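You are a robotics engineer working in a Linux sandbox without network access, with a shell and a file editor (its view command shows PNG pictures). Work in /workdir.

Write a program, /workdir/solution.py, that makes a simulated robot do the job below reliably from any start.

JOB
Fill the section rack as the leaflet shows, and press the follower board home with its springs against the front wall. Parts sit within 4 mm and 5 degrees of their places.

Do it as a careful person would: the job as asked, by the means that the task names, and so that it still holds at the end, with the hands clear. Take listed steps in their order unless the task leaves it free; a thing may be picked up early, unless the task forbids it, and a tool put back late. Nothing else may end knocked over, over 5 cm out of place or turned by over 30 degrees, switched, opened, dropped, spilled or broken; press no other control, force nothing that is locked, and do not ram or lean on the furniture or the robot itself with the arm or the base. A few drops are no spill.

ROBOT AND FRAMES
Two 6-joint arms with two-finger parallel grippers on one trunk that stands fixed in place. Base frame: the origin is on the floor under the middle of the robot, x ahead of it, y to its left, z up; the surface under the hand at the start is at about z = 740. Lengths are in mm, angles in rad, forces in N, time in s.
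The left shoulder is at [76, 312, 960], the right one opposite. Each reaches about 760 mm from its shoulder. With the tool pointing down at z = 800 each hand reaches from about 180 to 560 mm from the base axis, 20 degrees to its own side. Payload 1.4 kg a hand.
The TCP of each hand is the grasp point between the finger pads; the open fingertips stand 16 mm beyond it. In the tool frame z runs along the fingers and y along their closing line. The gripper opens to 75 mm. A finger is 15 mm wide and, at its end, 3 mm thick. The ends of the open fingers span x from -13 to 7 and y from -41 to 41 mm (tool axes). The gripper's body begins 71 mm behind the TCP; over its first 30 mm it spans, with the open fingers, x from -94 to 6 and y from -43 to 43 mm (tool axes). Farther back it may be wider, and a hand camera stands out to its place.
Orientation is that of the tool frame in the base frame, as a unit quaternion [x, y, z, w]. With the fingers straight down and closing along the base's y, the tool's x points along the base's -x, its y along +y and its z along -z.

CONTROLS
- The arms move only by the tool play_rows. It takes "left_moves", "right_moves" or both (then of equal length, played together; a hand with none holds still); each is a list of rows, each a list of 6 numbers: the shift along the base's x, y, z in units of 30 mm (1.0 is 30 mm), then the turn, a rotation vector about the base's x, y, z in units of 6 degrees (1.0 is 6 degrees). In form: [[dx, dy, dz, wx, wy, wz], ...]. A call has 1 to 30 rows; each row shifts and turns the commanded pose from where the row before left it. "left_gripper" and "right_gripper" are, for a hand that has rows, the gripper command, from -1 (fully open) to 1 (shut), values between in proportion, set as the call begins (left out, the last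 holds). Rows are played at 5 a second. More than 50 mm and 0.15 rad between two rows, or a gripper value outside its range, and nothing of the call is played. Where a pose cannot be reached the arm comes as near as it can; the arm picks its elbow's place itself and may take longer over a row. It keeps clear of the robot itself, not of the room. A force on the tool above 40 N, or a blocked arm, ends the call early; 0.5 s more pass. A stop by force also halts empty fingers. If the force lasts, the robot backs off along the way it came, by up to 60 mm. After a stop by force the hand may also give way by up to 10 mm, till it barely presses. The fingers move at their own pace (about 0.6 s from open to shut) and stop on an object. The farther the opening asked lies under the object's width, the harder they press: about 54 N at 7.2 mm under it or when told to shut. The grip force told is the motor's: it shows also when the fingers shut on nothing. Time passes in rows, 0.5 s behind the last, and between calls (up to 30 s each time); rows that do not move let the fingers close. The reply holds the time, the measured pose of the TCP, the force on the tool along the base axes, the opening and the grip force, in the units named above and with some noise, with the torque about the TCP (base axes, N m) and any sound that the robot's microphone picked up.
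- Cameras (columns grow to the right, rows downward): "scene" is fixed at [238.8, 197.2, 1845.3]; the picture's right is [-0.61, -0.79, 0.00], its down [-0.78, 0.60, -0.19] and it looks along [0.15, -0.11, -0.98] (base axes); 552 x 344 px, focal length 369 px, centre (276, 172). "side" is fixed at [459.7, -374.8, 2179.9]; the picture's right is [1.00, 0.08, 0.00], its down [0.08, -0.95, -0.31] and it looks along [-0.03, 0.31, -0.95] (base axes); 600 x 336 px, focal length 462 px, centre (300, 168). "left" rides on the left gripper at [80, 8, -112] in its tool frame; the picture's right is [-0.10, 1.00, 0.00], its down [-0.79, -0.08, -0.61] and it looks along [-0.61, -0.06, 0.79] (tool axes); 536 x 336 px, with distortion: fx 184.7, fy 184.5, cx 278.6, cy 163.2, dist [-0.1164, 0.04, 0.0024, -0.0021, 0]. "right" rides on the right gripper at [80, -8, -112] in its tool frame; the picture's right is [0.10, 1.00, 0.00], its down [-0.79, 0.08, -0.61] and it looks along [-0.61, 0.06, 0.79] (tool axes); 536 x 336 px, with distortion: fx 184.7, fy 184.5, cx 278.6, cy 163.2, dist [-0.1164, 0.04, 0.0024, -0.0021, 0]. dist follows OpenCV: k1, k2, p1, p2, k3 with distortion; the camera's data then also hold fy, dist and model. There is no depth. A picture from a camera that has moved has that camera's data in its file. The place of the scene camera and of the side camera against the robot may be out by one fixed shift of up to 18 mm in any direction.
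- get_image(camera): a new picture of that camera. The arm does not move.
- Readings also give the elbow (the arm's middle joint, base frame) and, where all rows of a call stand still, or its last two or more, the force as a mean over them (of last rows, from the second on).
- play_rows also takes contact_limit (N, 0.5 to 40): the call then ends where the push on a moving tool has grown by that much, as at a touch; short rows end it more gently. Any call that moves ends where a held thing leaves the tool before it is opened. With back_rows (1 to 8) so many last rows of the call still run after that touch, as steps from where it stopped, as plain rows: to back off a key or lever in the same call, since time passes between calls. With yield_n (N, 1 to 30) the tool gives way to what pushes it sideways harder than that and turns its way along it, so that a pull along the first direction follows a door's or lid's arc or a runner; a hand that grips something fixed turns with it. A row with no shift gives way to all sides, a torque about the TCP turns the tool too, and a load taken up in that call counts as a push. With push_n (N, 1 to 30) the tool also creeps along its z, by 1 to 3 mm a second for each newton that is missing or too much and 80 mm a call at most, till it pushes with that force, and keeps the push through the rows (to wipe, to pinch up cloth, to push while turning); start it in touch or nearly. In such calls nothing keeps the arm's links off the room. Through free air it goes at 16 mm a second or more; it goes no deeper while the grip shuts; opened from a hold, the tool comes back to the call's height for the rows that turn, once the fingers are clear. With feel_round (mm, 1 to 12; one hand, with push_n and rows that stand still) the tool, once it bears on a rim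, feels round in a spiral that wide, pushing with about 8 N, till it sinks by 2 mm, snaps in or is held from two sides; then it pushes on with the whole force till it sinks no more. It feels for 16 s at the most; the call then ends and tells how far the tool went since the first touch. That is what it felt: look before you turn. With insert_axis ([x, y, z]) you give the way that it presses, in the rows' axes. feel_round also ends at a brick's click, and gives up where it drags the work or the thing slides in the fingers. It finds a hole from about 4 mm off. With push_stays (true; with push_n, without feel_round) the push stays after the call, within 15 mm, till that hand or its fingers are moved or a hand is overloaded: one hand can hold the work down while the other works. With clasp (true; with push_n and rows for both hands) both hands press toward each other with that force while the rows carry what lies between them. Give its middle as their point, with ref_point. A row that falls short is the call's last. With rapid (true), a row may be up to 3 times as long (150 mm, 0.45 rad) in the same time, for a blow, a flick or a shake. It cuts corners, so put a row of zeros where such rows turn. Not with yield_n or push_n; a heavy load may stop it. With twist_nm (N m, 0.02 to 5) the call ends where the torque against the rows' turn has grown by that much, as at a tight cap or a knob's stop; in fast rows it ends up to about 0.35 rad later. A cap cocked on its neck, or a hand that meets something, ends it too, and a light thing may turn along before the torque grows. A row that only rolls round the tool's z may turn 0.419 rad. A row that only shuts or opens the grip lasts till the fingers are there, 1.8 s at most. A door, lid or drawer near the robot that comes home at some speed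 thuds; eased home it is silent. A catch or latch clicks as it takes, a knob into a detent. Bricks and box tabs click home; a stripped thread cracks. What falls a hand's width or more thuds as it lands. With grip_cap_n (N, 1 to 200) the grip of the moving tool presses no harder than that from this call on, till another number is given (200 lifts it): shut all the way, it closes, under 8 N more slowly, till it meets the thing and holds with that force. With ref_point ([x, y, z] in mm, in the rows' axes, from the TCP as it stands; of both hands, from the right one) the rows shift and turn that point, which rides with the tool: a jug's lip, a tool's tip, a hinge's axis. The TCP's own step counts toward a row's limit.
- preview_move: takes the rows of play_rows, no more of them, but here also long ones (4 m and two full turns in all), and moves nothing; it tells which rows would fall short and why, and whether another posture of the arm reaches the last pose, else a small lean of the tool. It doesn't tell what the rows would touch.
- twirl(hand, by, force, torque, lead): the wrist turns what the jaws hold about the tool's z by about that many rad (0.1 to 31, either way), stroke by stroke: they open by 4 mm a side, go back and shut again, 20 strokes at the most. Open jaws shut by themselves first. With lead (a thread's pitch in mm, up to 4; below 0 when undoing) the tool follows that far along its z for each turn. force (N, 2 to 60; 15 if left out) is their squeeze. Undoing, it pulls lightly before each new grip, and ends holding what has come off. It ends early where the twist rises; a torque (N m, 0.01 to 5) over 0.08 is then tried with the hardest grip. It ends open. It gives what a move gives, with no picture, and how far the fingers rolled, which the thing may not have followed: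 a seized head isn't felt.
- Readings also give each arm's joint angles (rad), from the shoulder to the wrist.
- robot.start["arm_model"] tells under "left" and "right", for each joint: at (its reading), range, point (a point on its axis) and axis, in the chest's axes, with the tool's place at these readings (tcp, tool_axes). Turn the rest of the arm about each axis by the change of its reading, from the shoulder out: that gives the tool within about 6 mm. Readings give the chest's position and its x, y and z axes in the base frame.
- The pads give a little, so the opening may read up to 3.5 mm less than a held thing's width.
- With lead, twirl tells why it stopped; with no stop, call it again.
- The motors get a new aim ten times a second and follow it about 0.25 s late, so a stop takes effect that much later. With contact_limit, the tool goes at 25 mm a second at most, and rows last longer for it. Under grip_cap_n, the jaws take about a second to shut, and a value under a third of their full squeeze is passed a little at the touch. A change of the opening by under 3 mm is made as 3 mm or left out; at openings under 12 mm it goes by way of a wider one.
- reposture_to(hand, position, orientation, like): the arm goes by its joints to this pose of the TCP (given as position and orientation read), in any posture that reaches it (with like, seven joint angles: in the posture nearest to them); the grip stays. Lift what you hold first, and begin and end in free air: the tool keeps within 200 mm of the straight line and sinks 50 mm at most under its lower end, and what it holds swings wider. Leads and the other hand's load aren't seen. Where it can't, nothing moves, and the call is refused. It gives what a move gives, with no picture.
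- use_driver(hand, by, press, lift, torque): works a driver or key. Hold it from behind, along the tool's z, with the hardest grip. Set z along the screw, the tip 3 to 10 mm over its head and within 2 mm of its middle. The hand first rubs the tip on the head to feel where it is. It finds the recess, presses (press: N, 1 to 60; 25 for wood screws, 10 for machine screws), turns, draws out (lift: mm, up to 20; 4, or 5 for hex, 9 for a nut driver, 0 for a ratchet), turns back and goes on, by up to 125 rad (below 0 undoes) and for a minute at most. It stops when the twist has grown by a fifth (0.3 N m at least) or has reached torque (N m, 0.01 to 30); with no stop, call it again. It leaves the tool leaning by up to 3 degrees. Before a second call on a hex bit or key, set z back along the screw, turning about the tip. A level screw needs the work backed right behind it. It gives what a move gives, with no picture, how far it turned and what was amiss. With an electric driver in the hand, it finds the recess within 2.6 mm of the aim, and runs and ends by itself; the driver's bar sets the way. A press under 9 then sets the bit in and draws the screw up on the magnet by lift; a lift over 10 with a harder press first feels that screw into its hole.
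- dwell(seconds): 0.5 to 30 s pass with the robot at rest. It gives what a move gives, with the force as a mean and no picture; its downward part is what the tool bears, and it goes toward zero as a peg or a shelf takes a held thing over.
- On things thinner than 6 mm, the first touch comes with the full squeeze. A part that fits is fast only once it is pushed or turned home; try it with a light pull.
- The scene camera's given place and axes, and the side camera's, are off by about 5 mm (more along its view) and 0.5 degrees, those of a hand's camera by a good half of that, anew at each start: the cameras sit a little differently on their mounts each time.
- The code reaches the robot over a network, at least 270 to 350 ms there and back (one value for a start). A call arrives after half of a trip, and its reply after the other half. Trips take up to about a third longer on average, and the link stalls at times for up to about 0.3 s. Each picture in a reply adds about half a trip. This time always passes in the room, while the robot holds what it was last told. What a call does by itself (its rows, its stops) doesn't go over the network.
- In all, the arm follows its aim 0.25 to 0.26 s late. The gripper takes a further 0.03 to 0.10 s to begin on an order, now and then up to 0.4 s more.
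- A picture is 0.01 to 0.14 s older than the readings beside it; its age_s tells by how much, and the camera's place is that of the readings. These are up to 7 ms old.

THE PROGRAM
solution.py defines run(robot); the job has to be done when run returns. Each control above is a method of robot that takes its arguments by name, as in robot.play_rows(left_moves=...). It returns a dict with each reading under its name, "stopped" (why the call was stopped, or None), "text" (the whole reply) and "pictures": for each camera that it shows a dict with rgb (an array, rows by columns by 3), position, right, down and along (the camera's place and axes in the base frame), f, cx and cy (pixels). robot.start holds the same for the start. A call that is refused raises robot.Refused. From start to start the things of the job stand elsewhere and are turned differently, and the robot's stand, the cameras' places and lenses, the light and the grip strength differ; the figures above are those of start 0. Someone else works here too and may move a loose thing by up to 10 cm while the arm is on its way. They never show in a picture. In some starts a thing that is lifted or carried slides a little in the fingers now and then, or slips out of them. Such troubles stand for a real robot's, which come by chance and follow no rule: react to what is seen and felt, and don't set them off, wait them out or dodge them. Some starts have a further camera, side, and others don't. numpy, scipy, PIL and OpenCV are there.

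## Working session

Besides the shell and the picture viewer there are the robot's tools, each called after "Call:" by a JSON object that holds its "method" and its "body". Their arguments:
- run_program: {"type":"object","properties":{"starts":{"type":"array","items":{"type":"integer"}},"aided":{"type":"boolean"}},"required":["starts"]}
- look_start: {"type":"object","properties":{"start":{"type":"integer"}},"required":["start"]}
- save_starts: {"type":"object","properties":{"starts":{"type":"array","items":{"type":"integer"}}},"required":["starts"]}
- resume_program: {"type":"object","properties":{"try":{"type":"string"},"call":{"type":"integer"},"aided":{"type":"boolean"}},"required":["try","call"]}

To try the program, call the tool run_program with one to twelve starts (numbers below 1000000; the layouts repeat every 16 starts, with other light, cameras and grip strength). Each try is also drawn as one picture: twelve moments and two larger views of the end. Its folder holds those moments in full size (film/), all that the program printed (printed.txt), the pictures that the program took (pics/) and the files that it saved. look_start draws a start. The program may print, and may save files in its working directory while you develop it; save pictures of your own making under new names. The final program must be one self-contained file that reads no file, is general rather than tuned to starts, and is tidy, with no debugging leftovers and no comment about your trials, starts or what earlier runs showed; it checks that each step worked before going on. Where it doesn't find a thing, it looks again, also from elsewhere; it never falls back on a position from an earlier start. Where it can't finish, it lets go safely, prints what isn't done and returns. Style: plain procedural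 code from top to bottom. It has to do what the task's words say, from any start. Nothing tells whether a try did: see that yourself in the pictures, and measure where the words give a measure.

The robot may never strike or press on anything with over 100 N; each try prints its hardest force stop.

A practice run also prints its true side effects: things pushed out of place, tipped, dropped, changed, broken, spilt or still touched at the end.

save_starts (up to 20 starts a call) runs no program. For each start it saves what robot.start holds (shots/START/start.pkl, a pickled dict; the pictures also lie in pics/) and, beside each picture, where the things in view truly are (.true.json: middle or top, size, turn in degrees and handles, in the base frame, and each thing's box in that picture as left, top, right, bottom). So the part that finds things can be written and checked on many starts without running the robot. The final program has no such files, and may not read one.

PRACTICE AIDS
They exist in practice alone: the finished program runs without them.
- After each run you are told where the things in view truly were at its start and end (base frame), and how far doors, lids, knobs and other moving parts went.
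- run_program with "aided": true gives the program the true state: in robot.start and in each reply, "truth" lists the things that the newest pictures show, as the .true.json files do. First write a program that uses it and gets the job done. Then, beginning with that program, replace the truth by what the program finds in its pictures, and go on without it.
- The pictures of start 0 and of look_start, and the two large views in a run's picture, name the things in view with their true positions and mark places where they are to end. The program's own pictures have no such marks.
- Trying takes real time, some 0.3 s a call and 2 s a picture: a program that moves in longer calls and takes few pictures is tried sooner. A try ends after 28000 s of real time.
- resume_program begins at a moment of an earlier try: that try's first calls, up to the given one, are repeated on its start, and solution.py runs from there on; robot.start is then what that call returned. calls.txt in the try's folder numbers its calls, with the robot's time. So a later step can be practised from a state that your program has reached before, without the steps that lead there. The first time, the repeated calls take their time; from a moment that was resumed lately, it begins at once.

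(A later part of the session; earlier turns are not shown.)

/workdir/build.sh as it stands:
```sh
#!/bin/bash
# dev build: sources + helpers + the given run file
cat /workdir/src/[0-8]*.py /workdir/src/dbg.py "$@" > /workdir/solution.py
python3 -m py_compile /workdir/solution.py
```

```bash
cd /workdir && cat src/65_handle.py src/70_insert.py
```

```text
# ---------------------------------------------------------------- looking and holding

PINCH = shift(z=8)
# How a thing may have slid and swung between the fingers, the small slides first.
SLIDES = np.array([PINCH @ shift(x, 0, z) @ turn(y=angle) @ inverse(PINCH)
                   for x, z, angle in product(sorted(range(-36, 37, 3), key=abs), range(-9, 19, 3), np.arange(-27, 28, 1.5))])


def refit(W, views, wanted, wide=False, slide=np.eye(4)):
    """The merit and the estimate that views give if the wanted things have moved a little, or widely, or slid."""
    trial = fork(W)
    rack, things = rack_of(trial), []
    moved_to(trial, rack, rack['pose'], (4 if wide else 1) * spread_of(1, 1, 0, 0, 0, 0.3))
    for thing, copy in zip(W['things'], trial['things']):
        if thing in wanted and thing['hand']:
            # boards stay square to the pads
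            give = {'follower': 0.5, 'separator': 0.1}.get(thing['kind'], 1)
            copy['pose'] = slide @ copy['pose']
            unsettle(trial, [copy], PINCH, (3 if wide else 1) * spread_of(1, 0.2 * give, 1, 0.7 * give, 1, 0.4 * give))
        elif thing in wanted and copy is not rack and (thing['kind'] == 'section' or thing not in placed(W)):
            unsettle(trial, [copy], copy['pose'], (4 if wide else 1) * spread_of(2.5, 2.5, 0, 0, 0, 1.5))
        # separators in their stand are too easily taken for one another
        if thing in wanted or thing['kind'] != 'separator' or thing not in loose(W):
            things.append(copy)
    return update(trial, views, things, 14 if wide else len(views)), trial


def estimate(W, views, wanted, thorough):
    """Of the small, the wide and the sliding moves of the wanted things, take that which fits the views best."""
    score, first = refit(W, views, wanted)
    results = [(score + 10, first)]
    copies = [(thing, copy) for thing, copy in zip(W['things'], first['things']) if thing in wanted]
    for thing, copy in copies:
        if thing['hand'] and (len(views) > 1 or thing['kind'] == 'section'):
            slides = SLIDES if thorough or not is_seen(copy, 0.6) else SLIDES[:len(SLIDES) // 5]
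            for slide in slides[likeliest(first, views, thing['kind'], tool_of(first, thing['hand']) @ slides @ thing['pose'])]:
                if apart(thing['kind'], slide @ thing['pose'], copy['pose']) > 2.5:
                    results.append(refit(W, views, wanted, slide=slide))
    if not all(is_seen(copy, 0.62) for _, copy in copies):
        results.append(refit(W, views, wanted, wide=True))
    adopt(W, max(results, key=lambda result: result[0])[1])


def look(W, hands, *wanted, thorough=False):
    """Take pictures into the estimate; they must show the wanted things."""
    estimate(W, [snap(W, hand) for hand in hands], wanted, thorough)
    for thing in wanted:
        need(is_seen(thing, 0.58 if thing['kind'] == 'rack' else 0.47), f"the {thing['kind']} is not where it should be")


def is_gripping(W, hand, width):
    return max(0.45, width - 6) < W['opening'][hand] < width + 2.5


def grab(W, way):
    """Find the thing from close by and shut the fingers on it."""
    hand, thing, grasp = way['hand'], way['thing'], way['grasp']
    travel(W, hand, pose_of(W, thing) @ grasp @ shift(z=-40), CEILING - 30 * (grasp[2, 2] > -0.7))
    set_grip(W, hand, way['width'] + way['spare'])
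    look(W, HANDS if thing['hand'] else [hand], thing)
    at = pose_of(W, thing) @ grasp
    settle(W, hand, at @ shift(z=-25), 3)
    if way['spare'] < 10:
        settle(W, hand, at @ shift(z=-14), 0.9)
        go_through(W, hand, [at], 2)
    settle(W, hand, at, 1.3)
    set_grip(W, hand, 0)
    need(is_gripping(W, hand, way['width']), f"the fingers have missed the {thing['kind']}")


def note_grip(W, way):
    """The fingers centre a thing and turn it square to them, but a section can rock on its thin rail."""
    hand, thing, rail = way['hand'], way['thing'], way['width'] > 30
    off = untwist(inverse(tool_of(W, hand)) @ pose_of(W, thing) @ way['grasp'] @ PINCH) - untwist(PINCH)
    thing.update(hand=hand, width=way['width'])
    put_at(W, thing, PINCH @ twist(off * [1, 0, 1, rail, 1, 0]) @ inverse(way['grasp'] @ PINCH),
           spread_of(1.5, 0.5, 1.5, 2 if rail else 0.25, 1.5, 0.3), PINCH)


def lift(W, way):
    """Lift the grabbed thing a little and see how it lies in the hand."""
    hand, thing = way['hand'], way['thing']
    thing['home'] = thing['pose']
    note_grip(W, way)
    go_through(W, hand, [shift(z=25) @ tool_of(W, hand)])
    need(is_gripping(W, hand, way['width']), f"the {thing['kind']} has slipped out")
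    look(W, [hand], thing)


def let_go(W, hand, opening, M, spread):
    """Open the fingers and note that the held thing stands at about M."""
    thing = held_by(W, hand)
    follow(W, hand, [W['joints'][hand]])
    set_grip(W, hand, opening)
    thing['hand'] = None
    put_at(W, thing, M, spread)


def back_off(W, hand):
    go_through(W, hand, [tool_of(W, hand) @ shift(z=-40)])


def marks_of(thing):
    """Marks on the tool by which a held thing is steered: the ends of its foot and a point above."""
    x = HALF[thing['kind']][0]
    return apply(thing['pose'], [(x, 0, 0), (-x, 0, 0), (0, 0, 40)])


def way_down(W, thing, spot):
    return way_up(W, thing['hand'], shift(z=12) @ spot @ inverse(thing['pose']), CEILING + 12)[::-1]


def set_down(W, thing, spot):
    """Stand the held thing on a spot of the table."""
    hand = thing['hand']
    travel(W, hand, true_tool(hand, W['cal'][hand], way_down(W, thing, spot)[0]))
    look(W, HANDS, thing, thorough=True)
    follow(W, hand, way_down(W, thing, spot), learn=True)
    look(W, HANDS, thing)
    settle(W, hand, shift(z=8) @ spot @ inverse(thing['pose']), 1.5, marks_of(thing))
    follow(W, hand, [nodded(hand, W['joints'][hand], mm) for mm in (3, 6, 9, 12, 14)])
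    let_go(W, hand, thing['width'] + 16, upright(pose_of(W, thing), spot[2, 3]), standing(thing['kind'], 2, 1))
    back_off(W, hand)
    look(W, [hand], thing)


def make_room(W, way, goal):
    """Take the idle hand out of the way that the other will go, to a thing and on to its goal."""
    at, to = way['thing']['pose'] @ way['grasp'], goal @ way['grasp']
    ends = [tool_of(W, way['hand']), shift(z=40) @ at, at, shift(z=140) @ at, shift(z=40) @ to, to]
    watch(W, other(way['hand']), ends[:1] + [M for A, B in zip(ends, ends[1:]) for M in between(A, B, 40)])


def drag(W, way):
    """Slide the rack over the table to its goal."""
    hand, rack = way['hand'], way['thing']
    make_room(W, way, way['goal'])
    grab(W, way)
    rack.setdefault('home', rack['pose'])
    hold = inverse(rack['pose']) @ tool_of(W, hand)
    go_through(W, hand, [shift(z=2) @ M @ hold for M in (rack['pose'], way['goal'])] + [way['goal'] @ hold], 6)
    follow(W, hand, [W['joints'][hand]])
    set_grip(W, hand, way['width'] + 18)
    moved_to(W, rack, upright(tool_of(W, hand) @ inverse(hold), TABLE), standing('rack', 3, 2))
    back_off(W, hand)
    look(W, [hand], rack)


def push(W, way):
    """Push the rack over the table to its goal, with the open fingers against the outside of a wall."""
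    hand, rack, clear = way['hand'], way['thing'], way['clear'] @ way['grasp']
    make_room(W, way, way['goal'])
    travel(W, hand, shift(z=40) @ rack['pose'] @ clear)
    set_grip(W, hand, way['width'])
    look(W, HANDS, rack)
    settle(W, hand, rack['pose'] @ clear, 3)
    shove(W, hand, way['goal'] @ way['grasp'])
    gone = (tool_of(W, hand) - rack['pose'] @ way['grasp'])[:2, 3]
    moved_to(W, rack, shift(*gone) @ rack['pose'], standing('rack', 5, 3))
    go_through(W, hand, [rack['pose'] @ clear, shift(z=40) @ rack['pose'] @ clear], 6)
    look(W, HANDS, rack)


def move(W, way):
    """Stand a part on another spot of the table; a fallen section is turned upright on the way."""
    thing, lie = way['thing'], way.get('lie', np.eye(4))
    as_found = dict(way, grasp=lie @ way['grasp'])
    make_room(W, as_found, shift(z=140) @ way['goal'] @ inverse(lie))
    grab(W, as_found)
    if 'lie' in way:
        thing.update(kind='section', pose=thing['pose'] @ lie)
    lift(W, way)
    set_down(W, thing, way['goal'])


def hand_over(W, way):
    """Hold a board up in the air and let the other hand take it."""
    taker, thing = way['hand'], way['thing']
    giver = other(taker)
    park(W, taker)
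    travel(W, giver, way['goal'] @ inverse(thing['pose']))
    need(is_gripping(W, giver, way['width']), f"the {thing['kind']} has slipped out")
    look(W, [giver], thing, thorough=True)
    grab(W, way)
    note_grip(W, way)
    set_grip(W, giver, way['width'] + 18)
    back_off(W, giver)
    park(W, giver)
    need(is_gripping(W, taker, way['width']), f"the {thing['kind']} has slipped out")
    look(W, [taker], thing)


def nodded(hand, q, mm):
    """Motor angles with the shoulder alone lowered so that the tool sinks by so much."""
    reach = np.linalg.norm((forward(hand, q)[:3, 3] - shoulder(hand))[:2]) - 20
    return q + [0, mm / reach, 0, 0, 0, 0]


# ---------------------------------------------------------------- putting parts into the rack

# How far across its row each attempt aims beside a part's place.
STRAYS = (0, 0, 0, -0.7, 0.7, -1.2, 1.2)


def tool_for(W, thing, M):
    """The tool's pose that has its held thing at M in the rack's frame."""
    return rack_of(W)['pose'] @ M @ inverse(thing['pose'])


def in_rack(W, thing):
    return inverse(rack_of(W)['pose']) @ pose_of(W, thing)


def foot_heights(W, thing):
    return apply(in_rack(W, thing), foot_points(thing['kind']))[:, 2]


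def lead(W, thing, *poses, step=2.5):
    """Lead a held thing through poses in the rack's frame."""
    go_through(W, thing['hand'], [tool_for(W, thing, M) for M in poses], step)


def line_up(W, thing, M, above, within):
    """Look and correct until the shoulder alone can bring the held thing down to M."""
    hand, is_out = thing['hand'], apply(M, foot_points(thing['kind']))[:, 2].min() + above > RACK_HEIGHT
    for _ in range(3):
        q = joints_for(hand, W['cal'][hand], tool_for(W, thing, M))
        goal = true_tool(hand, W['cal'][hand], nodded(hand, q, -above))
        need(slack(q) > 0, f"the {thing['kind']} cannot be brought to its place as it is held")
        error = error_to(W, hand, goal, marks_of(thing))
        settle(W, hand, goal, within, marks_of(thing), hops=is_out)
        if error < 5:
            break
        look(W, HANDS, rack_of(W), thing)


def dip(W, thing, height):
    """Sink the held thing's lowest corner to a height in the rack. One joint alone keeps its line best."""
    hand, way = thing['hand'], foot_heights(W, thing).min() - height
    follow(W, hand, [nodded(hand, W['joints'][hand], way * k / 4) for k in range(1, 5)])


def seen_heights(W, thing):
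    look(W, HANDS, rack_of(W), thing)
    return foot_heights(W, thing)


def sinks_freely(W, thing, place):
    """Whether a board that seems to be in goes on down. A corner that is still caught stays plainly behind."""
    lead(W, thing, posed(thing['kind'], place, 0, 0, RACK_HEIGHT - 24))
    return seen_heights(W, thing).max() < RACK_HEIGHT - 17


def enter_separator(W, thing, place, attempt):
    """One corner goes in first and is pushed to its slot's end, from further off with each attempt; then the other follows.

    Returns whether both are in."""
    s, rim, y, more = low_end(W, thing['hand'], place), RACK_HEIGHT, STRAYS[attempt], min(attempt, 3)
    line_up(W, thing, posed('separator', place, -(1.4 + 0.8 * more) * s, y, rim - 0.5, 0, 4 * s), 4.5, 0.8)
    dip(W, thing, rim - 10)
    if seen_heights(W, thing).min() > rim - 2.5:
        return False
    line_up(W, thing, posed('separator', place, (0.6 + 1.3 * more) * s, y, rim - 10.4, 0, 2.5 * s), 4.5, 0.8)
    dip(W, thing, rim - 20)
    if seen_heights(W, thing).max() < rim - 2.5:
        return sinks_freely(W, thing, place)
    # the second corner bears on the rim, and is rubbed about until it drops
    M, pivot = shift(3 * s, 0, -6) @ in_rack(W, thing), shift(113 * s, place[1, 3])
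    lead(W, thing, *[pivot @ turn(z=angle) @ inverse(pivot) @ M for angle in (0, 1.2, -1.2, 0)], step=1.5)
    return seen_heights(W, thing).max() < rim - 2.5 and sinks_freely(W, thing, place)


def enter_rim(W, thing, place, y):
    """One end goes in first and feels for the side wall, or pushes a neighbour to it; then the other end follows.

    Returns whether both are in."""
    kind, s, rim = thing['kind'], low_end(W, thing['hand'], place), RACK_HEIGHT
    clear = max([3] + [4 - s * offset_of(W, t)[0] for t in neighbours(W, place)])
    line_up(W, thing, posed(kind, place, -clear * s, y, rim, 0, TIP[kind] * s), 5, 1.3)
    dip(W, thing, rim - 7)
    lead(W, thing, posed(kind, place, 2.5 * s, y, rim - 7.5, 0, TIP[kind] * s), posed(kind, place, 2 * s, y, rim - 10))
    return seen_heights(W, thing).max() < rim - 4


def enter_section(W, thing, place, attempt):
    """Below the rim, the front edge drops behind its separator and pushes it on. Returns whether it is in its cell."""
    top, front, stray = SEPARATOR_TOP, place[1, 3] < SLOTS[2], STRAYS[attempt]
    if not enter_rim(W, thing, place, (-5 if front else -1.5) + stray):
        return False
    if front:
        steps = [(-5, top - 8), (1.5, top - 16)]
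    else:
        steps = [(4.5 + stray, top + 2, 8), (4 + stray, top - 7, 8), (-4.5, top - 8, 8), (-4, top - 13, 3), (-1.5, top - 18)]
    lead(W, thing, *[posed('section', place, 0, *step) for step in steps])
    return seen_heights(W, thing).max() < top - 5


def enter_follower(W, thing, place, attempt):
    return enter_rim(W, thing, place, STRAYS[attempt] - 3) and sinks_freely(W, thing, place)


PLAY = {'separator': spread_of(0.5, 0.4, 4, 0.2, 0.7, 0.1), 'section': spread_of(1.5, 1, 4, 0.7, 0.5, 0.5),
        'follower': spread_of(0.8, 1, 4, 0.7, 0.7, 0.3)}
ENTER = {'separator': enter_separator, 'section': enter_section, 'follower': enter_follower}


def release(W, thing):
    """Lower a part that is in its cell as far as the fingers have room, and let it go.

    The front row is open to the front, and might bounce away. Its foot is set against the separator, and it leans forward
    where that lets the fingers take it further down."""
    hand, kind, place = thing['hand'], thing['kind'], thing['place']
    front = place[1, 3] == ROWS[-1]
    tips = [0] + [tip for tip in (3, 6) if front and is_in_reach(W, hand, tool_for(W, thing, posed(kind, place, 0, 0, 0, tip)))]
    heights = {(opening, tip): release_height(W, thing, place, inverse(thing['pose']), opening, tip) or 36
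               for opening, tip in product(thing['width'] + np.array([4, 7, 10]), tips)}
    opening, tip = min(heights, key=lambda choice: heights[choice] - 0.6 * choice[0] + 0.5 * choice[1])
    height, first, y = heights[opening, tip], min(92, foot_heights(W, thing).min() - 5), 1.5 * front
    lead(W, thing, posed(kind, place, 0, y, first), posed(kind, place, 0, y, height + 8, tip), step=8)
    lead(W, thing, posed(kind, place, 0, y, height - 4 * (height == place[2, 3]), tip))
    let_go(W, hand, opening, rack_of(W)['pose'] @ place, PLAY[kind])
    # rising in the plane of the fingers, they don't hook the part
    M = tool_of(W, hand)
    go_through(W, hand, [shift(*way * ([0, 0, 1] - M[2, 1] * M[:3, 1])) @ M for way in (15, 45)], 4)


def insert(W, thing, place):
    """Bring the held part into its cell of the rack and let it go."""
    hand, kind = thing['hand'], thing['kind']
    above = tool_for(W, thing, arrival(W, hand, kind, place))
    travel(W, hand, above)
    watch(W, other(hand), list(between(above, tool_for(W, thing, place), 40)) + [above])
    look(W, HANDS, rack_of(W), thing, thorough=True)
    for attempt in range(len(STRAYS)):
        if ENTER[kind](W, thing, place, attempt):
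            thing['place'], W['row'] = place, place[1, 3]
            release(W, thing)
            return
        lead(W, thing, shift(z=RACK_HEIGHT + 6 - foot_heights(W, thing).min()) @ in_rack(W, thing), step=5)
    raise Trouble(f'the {kind} does not go in')


def offset_of(W, thing):
    """The way from a part's place to its middle, along the rack's axes."""
    return middle_of(thing['kind'], in_rack(W, thing)) - middle_of(thing['kind'], thing['place'])


def is_seated(W, thing):
    """Whether a part is near enough to its place where it is free. Along its row it is put right by its neighbour."""
    x, y, z = offset_of(W, thing)
    return max(-y, z - 0.5) < 3.3 and max(y, -z) < 5 and abs(x) < 12


def press(W, thing, beyond):
    """Press on the middle of a board's top edge with the shut fingers, aiming so far beyond its seat."""
    rack, top = rack_of(W)['pose'], HEIGHT[thing['kind']]
    pushes = np.array([pinch(0, 0, top, heading, lean) @ shift(x=-2) for heading in (0, 180) for lean in range(-25, 26, 5)])
    down = shift(z=thing['place'][2, 3] - in_rack(W, thing)[2, 3] - beyond)
    costs = {hand: 10 * (1 + pushes[:, 2, 2]) + picking(W, hand, thing['pose'] @ pushes) for hand in HANDS}
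    hand = min(HANDS, key=lambda hand: costs[hand].min() + np.linalg.norm(tool_of(W, hand)[:3, 3] - rack[:3, 3]) / 50)
    at = thing['pose'] @ pushes[costs[hand].argmin()]
    watch(W, other(hand), [tool_of(W, hand), shift(z=40) @ at, at])
    travel(W, hand, shift(z=25) @ at)
    set_grip(W, hand, 0)
    look(W, HANDS, rack_of(W), thing)
    at = thing['pose'] @ pushes[costs[hand].argmin()]
    settle(W, hand, shift(z=6) @ at, 1.2)
    go_through(W, hand, [at, down @ at], 3)
    go_through(W, hand, [shift(z=45) @ at], 6)
    unsettle(W, [thing], thing['pose'], spread_of(1, 1, 6, 0.5, 1, 0.3))


def newest_row(W):
    """The parts of the row that was filled last; the follower counts with the row that it presses on."""
    return [t for t in placed(W) if t['place'][1, 3] in (W['row'], max(W['row'], ROWS[-1]))]


def seat_parts(W):
    """See that the newest parts stand at their places, and put them right where they don't. The follower is pressed home."""
    parts = newest_row(W)
    for attempt in range(4):
        look(W, HANDS, rack_of(W), *parts)
        amiss = [t for t in parts if not is_seated(W, t) or (t['kind'] == 'follower' and not attempt)]
        if not amiss:
            return
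        part = max(amiss, key=lambda t: (t['kind'] == 'follower', np.linalg.norm(offset_of(W, t)[1:])))
        need(attempt < 3, f"a {part['kind']} does not sit at its place")
        if part['kind'] == 'follower':
            press(W, part, (10, 25, 45)[attempt])
        else:
            way = best_regrasp(W, part)
            need(way, f"a {part['kind']} is off its place and cannot be taken again")
            make_room(W, way, part['pose'])
            grab(W, way)
            lift(W, way)
            over = tool_for(W, part, posed(part['kind'], part['place'], 0, 0, foot_heights(W, part).min()))
            settle(W, way['hand'], over, 1.5, marks_of(part))
            release(W, part)
```

```bash
cd /workdir && cat src/80_job.py src/dbg.py; cat summ.py chk.py t91.py
```

```text
# ---------------------------------------------------------------- the job

# The left camera's places and what it looks at; the right one's are their mirror images.
LOOKOUTS = (((220, 380, 1100), (420, 400, 800)), ((170, 300, 1090), (290, 150, 790)), ((230, 200, 1110), (430, 20, 830)),
            ((330, 280, 1060), (450, 20, 830)), ((330, 480, 1060), (460, 280, 800)), ((230, 520, 1070), (430, 500, 800)),
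            ((340, 170, 1050), (560, 220, 800)), ((300, 240, 1060), (450, 430, 790)), ((210, 150, 1070), (310, 330, 790)))


def survey(W, stray):
    """Views of the whole table by the free hands, from places that stray from the lookouts by up to so much."""
    views = []
    for hand in free_hands(W):
        set_grip(W, hand, 75)
        for lookout in LOOKOUTS:
            eye, target = (np.array(lookout) + W['random'].uniform(-stray, stray, (2, 3)) * [1, 1, 0]) * [1, SIDE[hand], 1]
            if is_in_reach(W, hand, aim(W, hand, eye, target)):
                travel(W, hand, aim(W, hand, eye, target), CEILING + 32)
                views.append(snap(W, hand))
        park(W, hand)
    return views


def note_table(W):
    """The stands stay where the boards were found. The table reaches as far as things stand on it, and on at its ends.

    Its back is left to the leaflet."""
    W['stands'] = [('stand', t['pose']) for t in loose(W) if t['kind'] in ('separator', 'follower')]
    feet = np.concatenate([apply(M, foot_points(kind))[:, :2] for kind, M in solids_but(W, None)])
    W['table'] = feet.min(0) - [0, 160], np.array([rack_of(W)['pose'][0, 3] + 90, feet[:, 1].max() + 160])


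def take_stock(W):
    """Find the rack and, if both hands are free, the loose parts."""
    views = []
    for stray in (0, 30, 45):
        views += survey(W, stray)
        found = find_rack_again(W, views) if W['things'] else find_rack(W, views)
        if found and (len(free_hands(W)) < 2 or find_parts(W, views)):
            break
    need(found, 'the rack is not to be found')
    if 'table' not in W:
        note_table(W)


def clear_rack(W):
    """A section that has fallen upright into an open cell stays there. Any other on the rack is stood on the table."""
    for thing in loose(W, 'leaning section') if len(placed(W)) >= len(SLOTS) else []:
        M = in_rack(W, thing)
        cells = [place for kind, places in STEPS if kind == 'section' for place in spins(kind, open_places(W, places))]
        place = min(cells, key=lambda place: apart('section', M, place))
        if (np.abs(untwist(inverse(place) @ M)) < spread_of(60, 25, 30, 15, 15, 15)).all():
            thing.update(kind='section', place=place)
            W['row'] = place[1, 3]
    while things := [t for t in loose(W) if gap([middle_of(t['kind'], t['pose'])], 'rack', rack_of(W)['pose']) < 20]:
        way = best_righting(W, things)
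        need(way, 'a section lies on the rack and cannot be taken')
        move(W, way)


def bring_rack_near(W):
    """Drag the rack to where the arms are sure of its far places; sections in its way are moved aside first."""
    for _ in range(6):
        way = best_rack_move(W)
        if way is None:
            return
        swept, blockers = in_the_way(W, way['goal'])
        if blockers:
            aside = best_move(W, blockers, swept)
            need(aside, 'there is no room to bring the rack nearer')
            move(W, aside)
        else:
            drag(W, way)


def pick_up(W, kind, places):
    """Pick up a part for one of the places. A section that can't be held well for them is first stood up or elsewhere."""
    rack = rack_of(W)['pose']
    least, hand, grasp = easiest_hold(W, rack, kind, places)
    way = best_way_in(W, kind, places)
    for _ in range(4 * (kind == 'section')):
        if way and way['cost'] < least + 5:
            break
        aside = best_move(W, loose(W, kind), [], (hand, grasp))
        if not aside and not way:
            aside = best_move(W, loose(W, kind), [], (other(hand), grasp)) or best_righting(W, loose(W))
        if not aside:
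            break
        move(W, aside)
        way = best_way_in(W, kind, places)
    need(loose(W, kind), f'a {kind} is missing or cannot be stood up')
    if way:
        goal = rack @ arrival(W, way['hand'], kind, way['goal'])
    else:
        way = best_offer(W, loose(W, kind)[0], places) if kind == 'follower' else None
        need(way, f'no {kind} can be brought to its place')
        goal = way['goal']
    make_room(W, way, goal)
    grab(W, way)
    lift(W, way)


def fetch(W, kind, places):
    """Get a part into a hand that can bring it to one of the places. Returns the part and its place."""
    if len(free_hands(W)) == 2:
        pick_up(W, kind, places)
    else:
        park(W, free_hands(W)[0])
    thing = next(t for t in W['things'] if t['hand'])
    if kind != 'section' and best_place(W, thing, places)[0] == np.inf:
        way = best_takeover(W, thing, thing['hand'], inverse(thing['pose']), places)
        if way:
            hand_over(W, way)
    return thing, best_place(W, thing, places)[1]


def check_parts(W):
    """Bring both cameras to the rack and see to its newest parts."""
    for hand in HANDS:
        watch(W, hand, [tool_of(W, other(hand))])
    seat_parts(W)


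def fill_rack(W):
    if placed(W) and len(free_hands(W)) == 2:
        check_parts(W)
    for kind, places in STEPS:
        while open_places(W, places):
            insert(W, *fetch(W, kind, open_places(W, places)))
            seat_parts(W)


def take_rack_back(W):
    """Push the filled rack back to where it stood, and see that its parts still sit."""
    rack = rack_of(W)
    for _ in range(5):
        way = best_push(W, rack.get('home', rack['pose']))
        if way is None:
            return
        push(W, way)
        check_parts(W)
    raise Trouble('the rack does not go back to its place')


def clear_hands(W):
    """Let go of all but a part that is still safely carried, and draw the hands back."""
    for hand in HANDS:
        thing = held_by(W, hand)
        if thing and thing['place'] is not None:
            let_go(W, hand, thing['width'] + 5, rack_of(W)['pose'] @ thing['place'], PLAY[thing['kind']])
        elif thing and not is_gripping(W, hand, thing['width']):
            forget(W, [thing])
        elif not thing and W['reading'][hand + '_grasp_force'] > 5:
            set_grip(W, hand, W['opening'][hand] + 8)
        M = tool_of(W, hand)
        if hand in free_hands(W) and M[2, 3] < ceiling_for(W, hand, M) + 20 and is_in_reach(W, hand, M @ shift(z=-40)):
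            back_off(W, hand)
    for hand in sorted(HANDS, key=lambda hand: -SIDE[hand] * tool_of(W, hand)[1, 3]):
        park(W, hand)
        anchor(W, hand)


def put_back(W, boards):
    """Stand a held section on the table and, if told, a held board in its stand."""
    for thing in [t for t in W['things'] if t['hand']]:
        if thing['kind'].endswith('section'):
            spot = best_spot(W, thing)
            need(spot is not None, 'there is no free spot for a section')
            set_down(W, thing, spot)
        elif boards:
            set_down(W, thing, thing['home'])


def put_back_by_touch(W):
    """Lower what is still held until it bears on something, at the spot that it came from, and let it go."""
    for hand in set(HANDS) - set(free_hands(W)):
        thing = held_by(W, hand)
        travel(W, hand, true_tool(hand, W['cal'][hand], way_down(W, thing, thing['home'])[0]))
        read(W, W['robot'].play_rows(**{hand + '_moves': [[0, 0, -0.2, 0, 0, 0]] * 25}, contact_limit=15))
        W['command'][hand] = forward(hand, W['joints'][hand])
        let_go(W, hand, 75, thing['home'], standing(thing['kind'], 10, 5))


def work(W):
    """Returns None if the job is done, or else why not. It is given up when several fresh looks bring it no further."""
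    progress, reason = [], None
    while progress.count(len(placed(W))) < 4:
        progress.append(len(placed(W)))
        try:
            clear_hands(W)
            take_stock(W)
            put_back(W, boards=False)
            clear_rack(W)
            bring_rack_near(W)
            fill_rack(W)
            take_rack_back(W)
            return None
        except (Trouble, W['robot'].Refused) as trouble:
            reason = str(trouble)
            print(f'Taking a fresh look, since {reason}.')
    return reason


def run(robot):
    W = new_world(robot)
    reason = work(W)
    for attempt in range(4):
        try:
            if attempt > 1:
                put_back_by_touch(W)
            clear_hands(W)
            put_back(W, boards=True)
            clear_hands(W)
            break
        except (Trouble, robot.Refused) as trouble:
            print(f'The hands are not clear yet, since {trouble}.')
    if reason is not None:
        left_out = [kind for kind, places in STEPS for _ in open_places(W, places)]
        print(f"Not done, since {reason}. Still to go in: {', '.join(left_out) or 'nothing'}.")

# ---- development helpers
import pickle, copy, time, builtins, os, traceback
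np.set_printoptions(suppress=True, linewidth=200, precision=2)
LOG = []
KINDS = {'section rack': 'rack', 'comb section': 'section', 'separator': 'separator', 'sprung follower board': 'follower'}
OFFLINE = os.environ.get('OFFLINE') == '1'
if not OFFLINE:
    OUT = open('out.txt', 'w', buffering=1)
    def say(*a, **k): builtins.print(*a, file=OUT, **k)
    def print(*a, **k): say('PRINT', *a); builtins.print(*a, **k)
else:
    say = builtins.print
def freeze(W):
    return copy.deepcopy({k: v for k, v in W.items() if k not in ('robot', 'reading', 'views')})
def save_log():
    pickle.dump(LOG, open('log.pkl', 'wb'))
def truth_things(truth):
    out = []
    for t in truth:
        if t['name'] in KINDS and abs(t['centre'][1]) < 650:
            M = shift(t['centre'][0], t['centre'][1], t['foot_top_z'][0]) @ turn(z=t['yaw'])
            if KINDS[t['name']] == 'follower': M = M @ shift(y=5.6)
            out.append((KINDS[t['name']], M))
    return out
def overlay(W, view, k=2):
    im = np.clip(view['rgb'][..., ::-1] * (220 / np.percentile(view['rgb'], 97)), 0, 255).astype(np.uint8)
    im = cv2.resize(im, None, fx=k, fy=k, interpolation=cv2.INTER_CUBIC)
    if not W['things']: return im
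    uv, n, style, J, owner, edge = edge_points(W, view, W['things'], np.zeros(len(W['cov'])))
    for u, o in zip((uv + .5) * k - .5, owner):
        cv2.circle(im, (int(round(u[0])), int(round(u[1]))), 1, (0, 0, 255) if W['things'][o]['hand'] else (0, 200, 0), -1)
    return im
def show(M):
    return '%s %s' % (np.round(M[:3, 3], 1), np.round(Rotation.from_matrix(M[:3, :3]).as_euler('ZYX', degrees=True), 1))
def showv(M):
    v = untwist(M); return '%s %s' % (np.round(v[:3], 1), np.round(np.degrees(v[3:]), 1))
def showcal(W, h):
    c = W['cal'][h]; return '%s dq %s sag %s base %s mount %s %s' % (h[0], np.degrees(c[OFFSET]).round(1), np.degrees(c[SAG]).round(1), c[BASE].round(1), c[MOUNT][:3].round(1), np.degrees(c[MOUNT][3:]).round(1))
def centre_of(W, t): return apply(pose_of(W, t), [[0, 0, HEIGHT[t['kind']] / 2]])[0]
def truth_rel(W, t):
    T = W.get('truth')
    try:
        r = [x for x in T if x['name'] == 'section rack'][0]
        c = centre_of(W, t); x = min((x for x in T if KINDS.get(x['name']) == t['kind']), key=lambda x: np.linalg.norm(np.subtract(x['centre'], c)))
    except Exception: return ''
    R = shift(*r['centre'][:2], TABLE) @ turn(z=r['yaw'])
    return 'T %s tilt %s foot %.0f R %.0f %.0f %.0f' % (apply(inverse(R), [x['centre']])[0].round(1), x['tilt'], x['foot_top_z'][0] - TABLE, *r['centre'][:2], r['yaw'])
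def est_rel(W, t):
    M = in_rack(W, t); z = foot_heights(W, t)
    N = M @ turn(z=180 * (M[0, 0] < 0))
    return 'c %s z %.1f..%.1f rot %s' % (apply(M, [[0, 0, HEIGHT[t['kind']] / 2]])[0].round(1), z.min(), z.max(), np.degrees(untwist(N)[3:]).round(1))
def save_state(W, name):
    pickle.dump(freeze(W), open(name + '.pkl', 'wb')); say('STATE', name, 't', W['reading']['t'], 'calls', CALLS[0])
def load_state(robot, f):
    W = pickle.load(open(f, 'rb')); W['robot'] = Counted(robot); read(W, robot.start)
    if placed(W): W.setdefault('row', min(t['place'][1, 3] for t in placed(W) if t['kind'] == 'section' or len(placed(W)) < 4))
    return W
CALLS = [0]; NPIC = [0]; VIEWS = []; NSTATE = [0]
class Counted:
    def __init__(s, r): s.r = r; s.start = r.start; s.Refused = r.Refused
    def __getattr__(s, n):
        f = getattr(s.r, n)
        def g(*a, **k):
            CALLS[0] += 1
            r = f(*a, **k)
            if n == 'get_image': s.truth = r.get('truth') or []
            else:
                L = [l for l in r.get('text', '').split('\n') if l and not l.startswith(('t:', 'left_', 'right_', 'chest', 'truth', 'truly'))]
                if r.get('stopped') or any('reach' in l or 'ound' in l or 'heard' in l for l in L): say('  !!', n, r.get('stopped'), [l[:300] for l in L], [np.degrees(np.delete(r[h + '_joint angles'], 2)).round() for h in HANDS if h + '_moves' in k])
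            return r
        return g
def wrap(name):
    def deco(f):
        inner = globals()[name]
        globals()[name] = lambda *a, **k: f(inner, *a, **k)
    return deco
def caller(): return [f.name for f in traceback.extract_stack() if f.name not in ('<lambda>', '_', 'caller', 'seen_heights')][-1]
def verdict(robot):
    T = []
    for c in ('scene', 'left', 'right'): T += [t for t in robot.get_image(camera=c).get('truth') or [] if t not in T]
    r = [x for x in T if x['name'] == 'section rack']
    if not r: return
    R = inverse(shift(*r[0]['centre'][:2], TABLE) @ turn(z=r[0]['yaw'])); worst = []
    for kind, places in STEPS:
        for M in places:
            want = apply(M, [(0, -4.5 * (kind == 'follower'), HEIGHT[kind] / 2)])[0]
            c = [(np.linalg.norm(apply(R, [x['centre']])[0] - want), min(x['tilt'], 180 - x['tilt']), abs((x['yaw'] - r[0]['yaw'] + 90) % 180 - 90)) for x in T if KINDS.get(x['name']) == kind]
            worst.append(min(c) if c else (999, 0, 0))
    say('VERDICT', np.max(worst, 0).round(1), [round(w[0]) for w in worst])
@wrap('make_view')
def _(f, W, hand, picture): return dict(f(W, hand, picture), rgb=picture['rgb'])
if not OFFLINE:
    @wrap('new_world')
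    def _(f, robot):
        W = f(robot); W['robot'] = Counted(robot); return W
    @wrap('snap')
    def _(f, W, hand):
        v = f(W, hand); VIEWS.append(v)
        W['truth'] = (W.get('truth', []) if len(VIEWS) > 1 else []) + W['robot'].truth
        return v
    @wrap('look')
    def _(f, W, hands, *wanted, **kw):
        VIEWS.clear(); before = freeze(W); NPIC[0] += 1; who = caller()
        try: f(W, hands, *wanted, **kw)
        finally:
            LOG.append(dict(kind='look', n=NPIC[0], before=before, wanted=[W['things'].index(t) for t in wanted], views=[{k: x for k, x in v.items() if k not in ('image', 'slopes')} for v in VIEWS], truth=W.get('truth')))
            pickle.dump(LOG.pop(), open('look_%03d.pkl' % NPIC[0], 'wb'))
            cv2.imwrite('ov_%03d.jpg' % NPIC[0], np.vstack([overlay(W, v) for v in VIEWS]))
            t = wanted[-1]
            say('  %3d %-9s %s' % (NPIC[0], who[:9], '/'.join('%d' % (100 * t['seen'][1]) + '(%d)' % t['seen'][0] * (t['seen'][0] < 30) for t in wanted)), est_rel(W, t) if t['kind'] != 'rack' else show(t['pose']), truth_rel(W, t))
    @wrap('take_stock')
    def _(f, W):
        VIEWS.clear(); before = freeze(W); NSTATE[0] += 1
        try: f(W)
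        finally:
            pickle.dump((before, [{k: x for k, x in v.items() if k not in ('image', 'slopes')} for v in VIEWS], W.get('truth')), open('stock_%d.pkl' % NSTATE[0], 'wb'))
            say('stock', len(VIEWS), 'views', ' '.join('%s(%.0f,%.0f,%.0f)' % (t['kind'][:3], *t['pose'][:2, 3], yaw_of(t['pose'])) for t in W['things'] if t['place'] is None))
            for h in HANDS: say('  ', showcal(W, h))
        save_state(W, 's%d' % NSTATE[0])
    @wrap('grab')
    def _(f, W, way):
        t = way['thing']
        say('--', t['kind'], W['things'].index(t), 'at', t['pose'][:2, 3].round(), way['hand'], 'cost %.1f' % way['cost'], 'G', show(way['grasp']), '->', way.get('goal', np.eye(4))[:2, 3].round(), round(yaw_of(way.get('goal', np.eye(4)))), 't', W['reading']['t'])
        try: f(W, way)
        finally: say('      grip', W['opening'][way['hand']])
    @wrap('clear_hands')
    def _(f, W):
        NSTATE[0] += 1; save_state(W, 's%d' % NSTATE[0]); return f(W)
    @wrap('fetch')
    def _(f, W, *a):
        NSTATE[0] += 1; save_state(W, 's%d' % NSTATE[0]); return f(W, *a)
    @wrap('let_go')
    def _(f, W, hand, *a):
        say('      let go', est_rel(W, held_by(W, hand)), 'open %.0f' % a[0]); f(W, hand, *a)
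    @wrap('line_up')
    def _(f, W, t, M, *a):
        f(W, t, M, *a); say('      lined    ', est_rel(W, t), 'q3 %.0f' % np.degrees(W['joints'][t['hand']][2]))
    @wrap('need')
    def _(f, c, why):
        if not c: say('TROUBLE', why, 'in', '>'.join(x.name for x in traceback.extract_stack() if x.name not in ('<lambda>', '_') and x.name in globals()))
        f(c, why)
    @wrap('run')
    def _(f, robot):
        try: f(robot)
        except Exception: say(traceback.format_exc()[-900:]); builtins.print('CRASH')
        verdict(robot)
if not OFFLINE:
    @wrap('push')
    def _(f, W, way):
        t = way['thing']
        say('-- push', t['pose'][:2, 3].round(), way['hand'], 'cost %.1f' % way['cost'], 'G', show(way['grasp']), '->', way['goal'][:2, 3].round(), 'home', show(t['home']), 't', W['reading']['t'])
        f(W, way)
import glob,sys,re
for f in sorted(glob.glob('/workdir/runs/%s*/out.txt'%sys.argv[1]),key=lambda f:int(re.search(r'start(\d+)',f).group(1))):
    s=open(f,errors='ignore').read(); n=int(re.search(r'start(\d+)',f).group(1)); B=s.split('\n-- ')[1:]
    def tag(b):
        k=b[:3]
        if 'insert' in b: return k+('%d'%(b.count('enter_rim') or (b.count('enter_sep')+1)//2))+'!'*('TROUBLE' in b)
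        return '['+k+(' re' if '-> [0. 0.]' in b else '')+'!'*('TROUBLE' in b)+']'
    print(n,'L%d'%(n%16),' '.join(map(tag,B)).replace('1 ',' '),re.findall(r'VERDICT.*',s))
    for l in s.split('\n'):
        if l.startswith('TROUBLE') or 'Error' in l: print('     ',l[8:].replace('; the commanded pose is now the measured one','').replace('run>work>','')[:170])
# usage: lines "start rack x y yaw | seps ... | secs ... | fol"; each thing x y z yaw
import sys, numpy as np
SL=(62.4,11,-40.4); ROWS=(88.1,36.7,-14.7,-65.8)
want={'sep':[(0,y,800) for y in SL],'sec':[(x,y,800) for y in ROWS for x in(-54.3,54.3)],'fol':[(0,-102,800)]}
for l in sys.stdin:
    if not l.strip(): continue
    p=l.split('|'); n,rx,ry,ra=map(float,p[0].split()); a=np.radians(ra); R=np.array([[np.cos(a),np.sin(a)],[-np.sin(a),np.cos(a)]])
    out=[]
    for k,s in zip(want,p[1:]):
        T=np.array(s.replace(',',' ').split(),float).reshape(-1,4); P=np.c_[(T[:,:2]-[rx,ry])@R.T,T[:,2]]
        D=np.linalg.norm(P[:,None]-np.array(want[k]),axis=2); assert len(T)==len(want[k]) and len(set(D.argmin(1)))==len(T),(n,k)
        per=360 if k=='fol' else 180
        out.append('%s %.1f mm %.0f deg'%(k,D.min(1).max(),np.abs((T[:,3]-ra+per/2)%per-per/2).max()))
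    print(int(n),'; '.join(out))
import glob,re,sys,numpy as np
np.set_printoptions(suppress=True,linewidth=200,precision=1)
first=[];second=[];third=[]; att=[]
for f in glob.glob('/workdir/runs/%s*/out.txt'%sys.argv[1]):
    L=open(f,errors='ignore').read().split('\n'); stage=0; lastlined=None; n=0
    for i,l in enumerate(L):
        m=re.match(r'\s+lined\s+c \[(.*?)\] z (\S+)\.\.(\S+) ',l)
        if m: lastlined=float(m[2]); stage=0
        if ('let go' in l or 'does not go in' in l) and n: att.append((n,f.split('/')[-2])); n=0
        m=re.match(r'\s+(\d+) enter_sep \S+ c \[(.*?)\] z (\S+)\.\.(\S+) rot \[(.*?)\] T \[(.*?)\] tilt (\d+) foot (\d+)',l)
        if m:
            c=np.array(m[2].split(),float); T=np.array(m[6].split(),float); rot=np.array(m[5].split(),float)
            s=np.sign(rot[1]); tl=(T[2]-44-float(m[8]))/113
            slot=min((62.4,11,-40.4),key=lambda y:abs(y-T[1]))
            stage+=1
            # true x of the foot's middle toward the first corner, true foot y, est error x, est yaw
            row=(s*T[0]-44*tl, T[1]+44*np.radians(rot[0])-slot, s*(c[0]-T[0]), rot[2]*s, float(m[3]), float(m[4]))
            (third if stage>1 else first if lastlined>116 else second).append(row)
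            n+=(stage==1 and lastlined>116)
print('attempts',np.bincount([a for a,_ in att]),[x for x in att if x[0]>3])
for name,A,ok in (('first',first,lambda A:A[:,4]<113.5),('second',second,lambda A:A[:,5]<113.5),('third',third,lambda A:A[:,5]<113.5)):
    A=np.array(A); 
    if not len(A): continue
    good=ok(A); print(name,len(A),good.sum())
    for k,nm,b in ((0,'foot x',np.arange(-9,4,1)),(1,'foot y',np.arange(-3,3.1,.5)),(2,'x err',np.arange(-5,7,1)),(3,'yaw',np.arange(-.9,1,.2))):
        print('  ',nm,' '.join('%.1f:%d/%d'%(x,g,t) for x,g,t in zip(b,np.histogram(A[good,k],b)[0],np.histogram(A[:,k],b)[0]) if t))
```

```bash
cd /workdir && ./build.sh && tail -5 solution.py
```

```text
    @wrap('push')
    def _(f, W, way):
        t = way['thing']
        say('-- push', t['pose'][:2, 3].round(), way['hand'], 'cost %.1f' % way['cost'], 'G', show(way['grasp']), '->', way['goal'][:2, 3].round(), 'home', show(t['home']), 't', W['reading']['t'])
        f(W, way)
```

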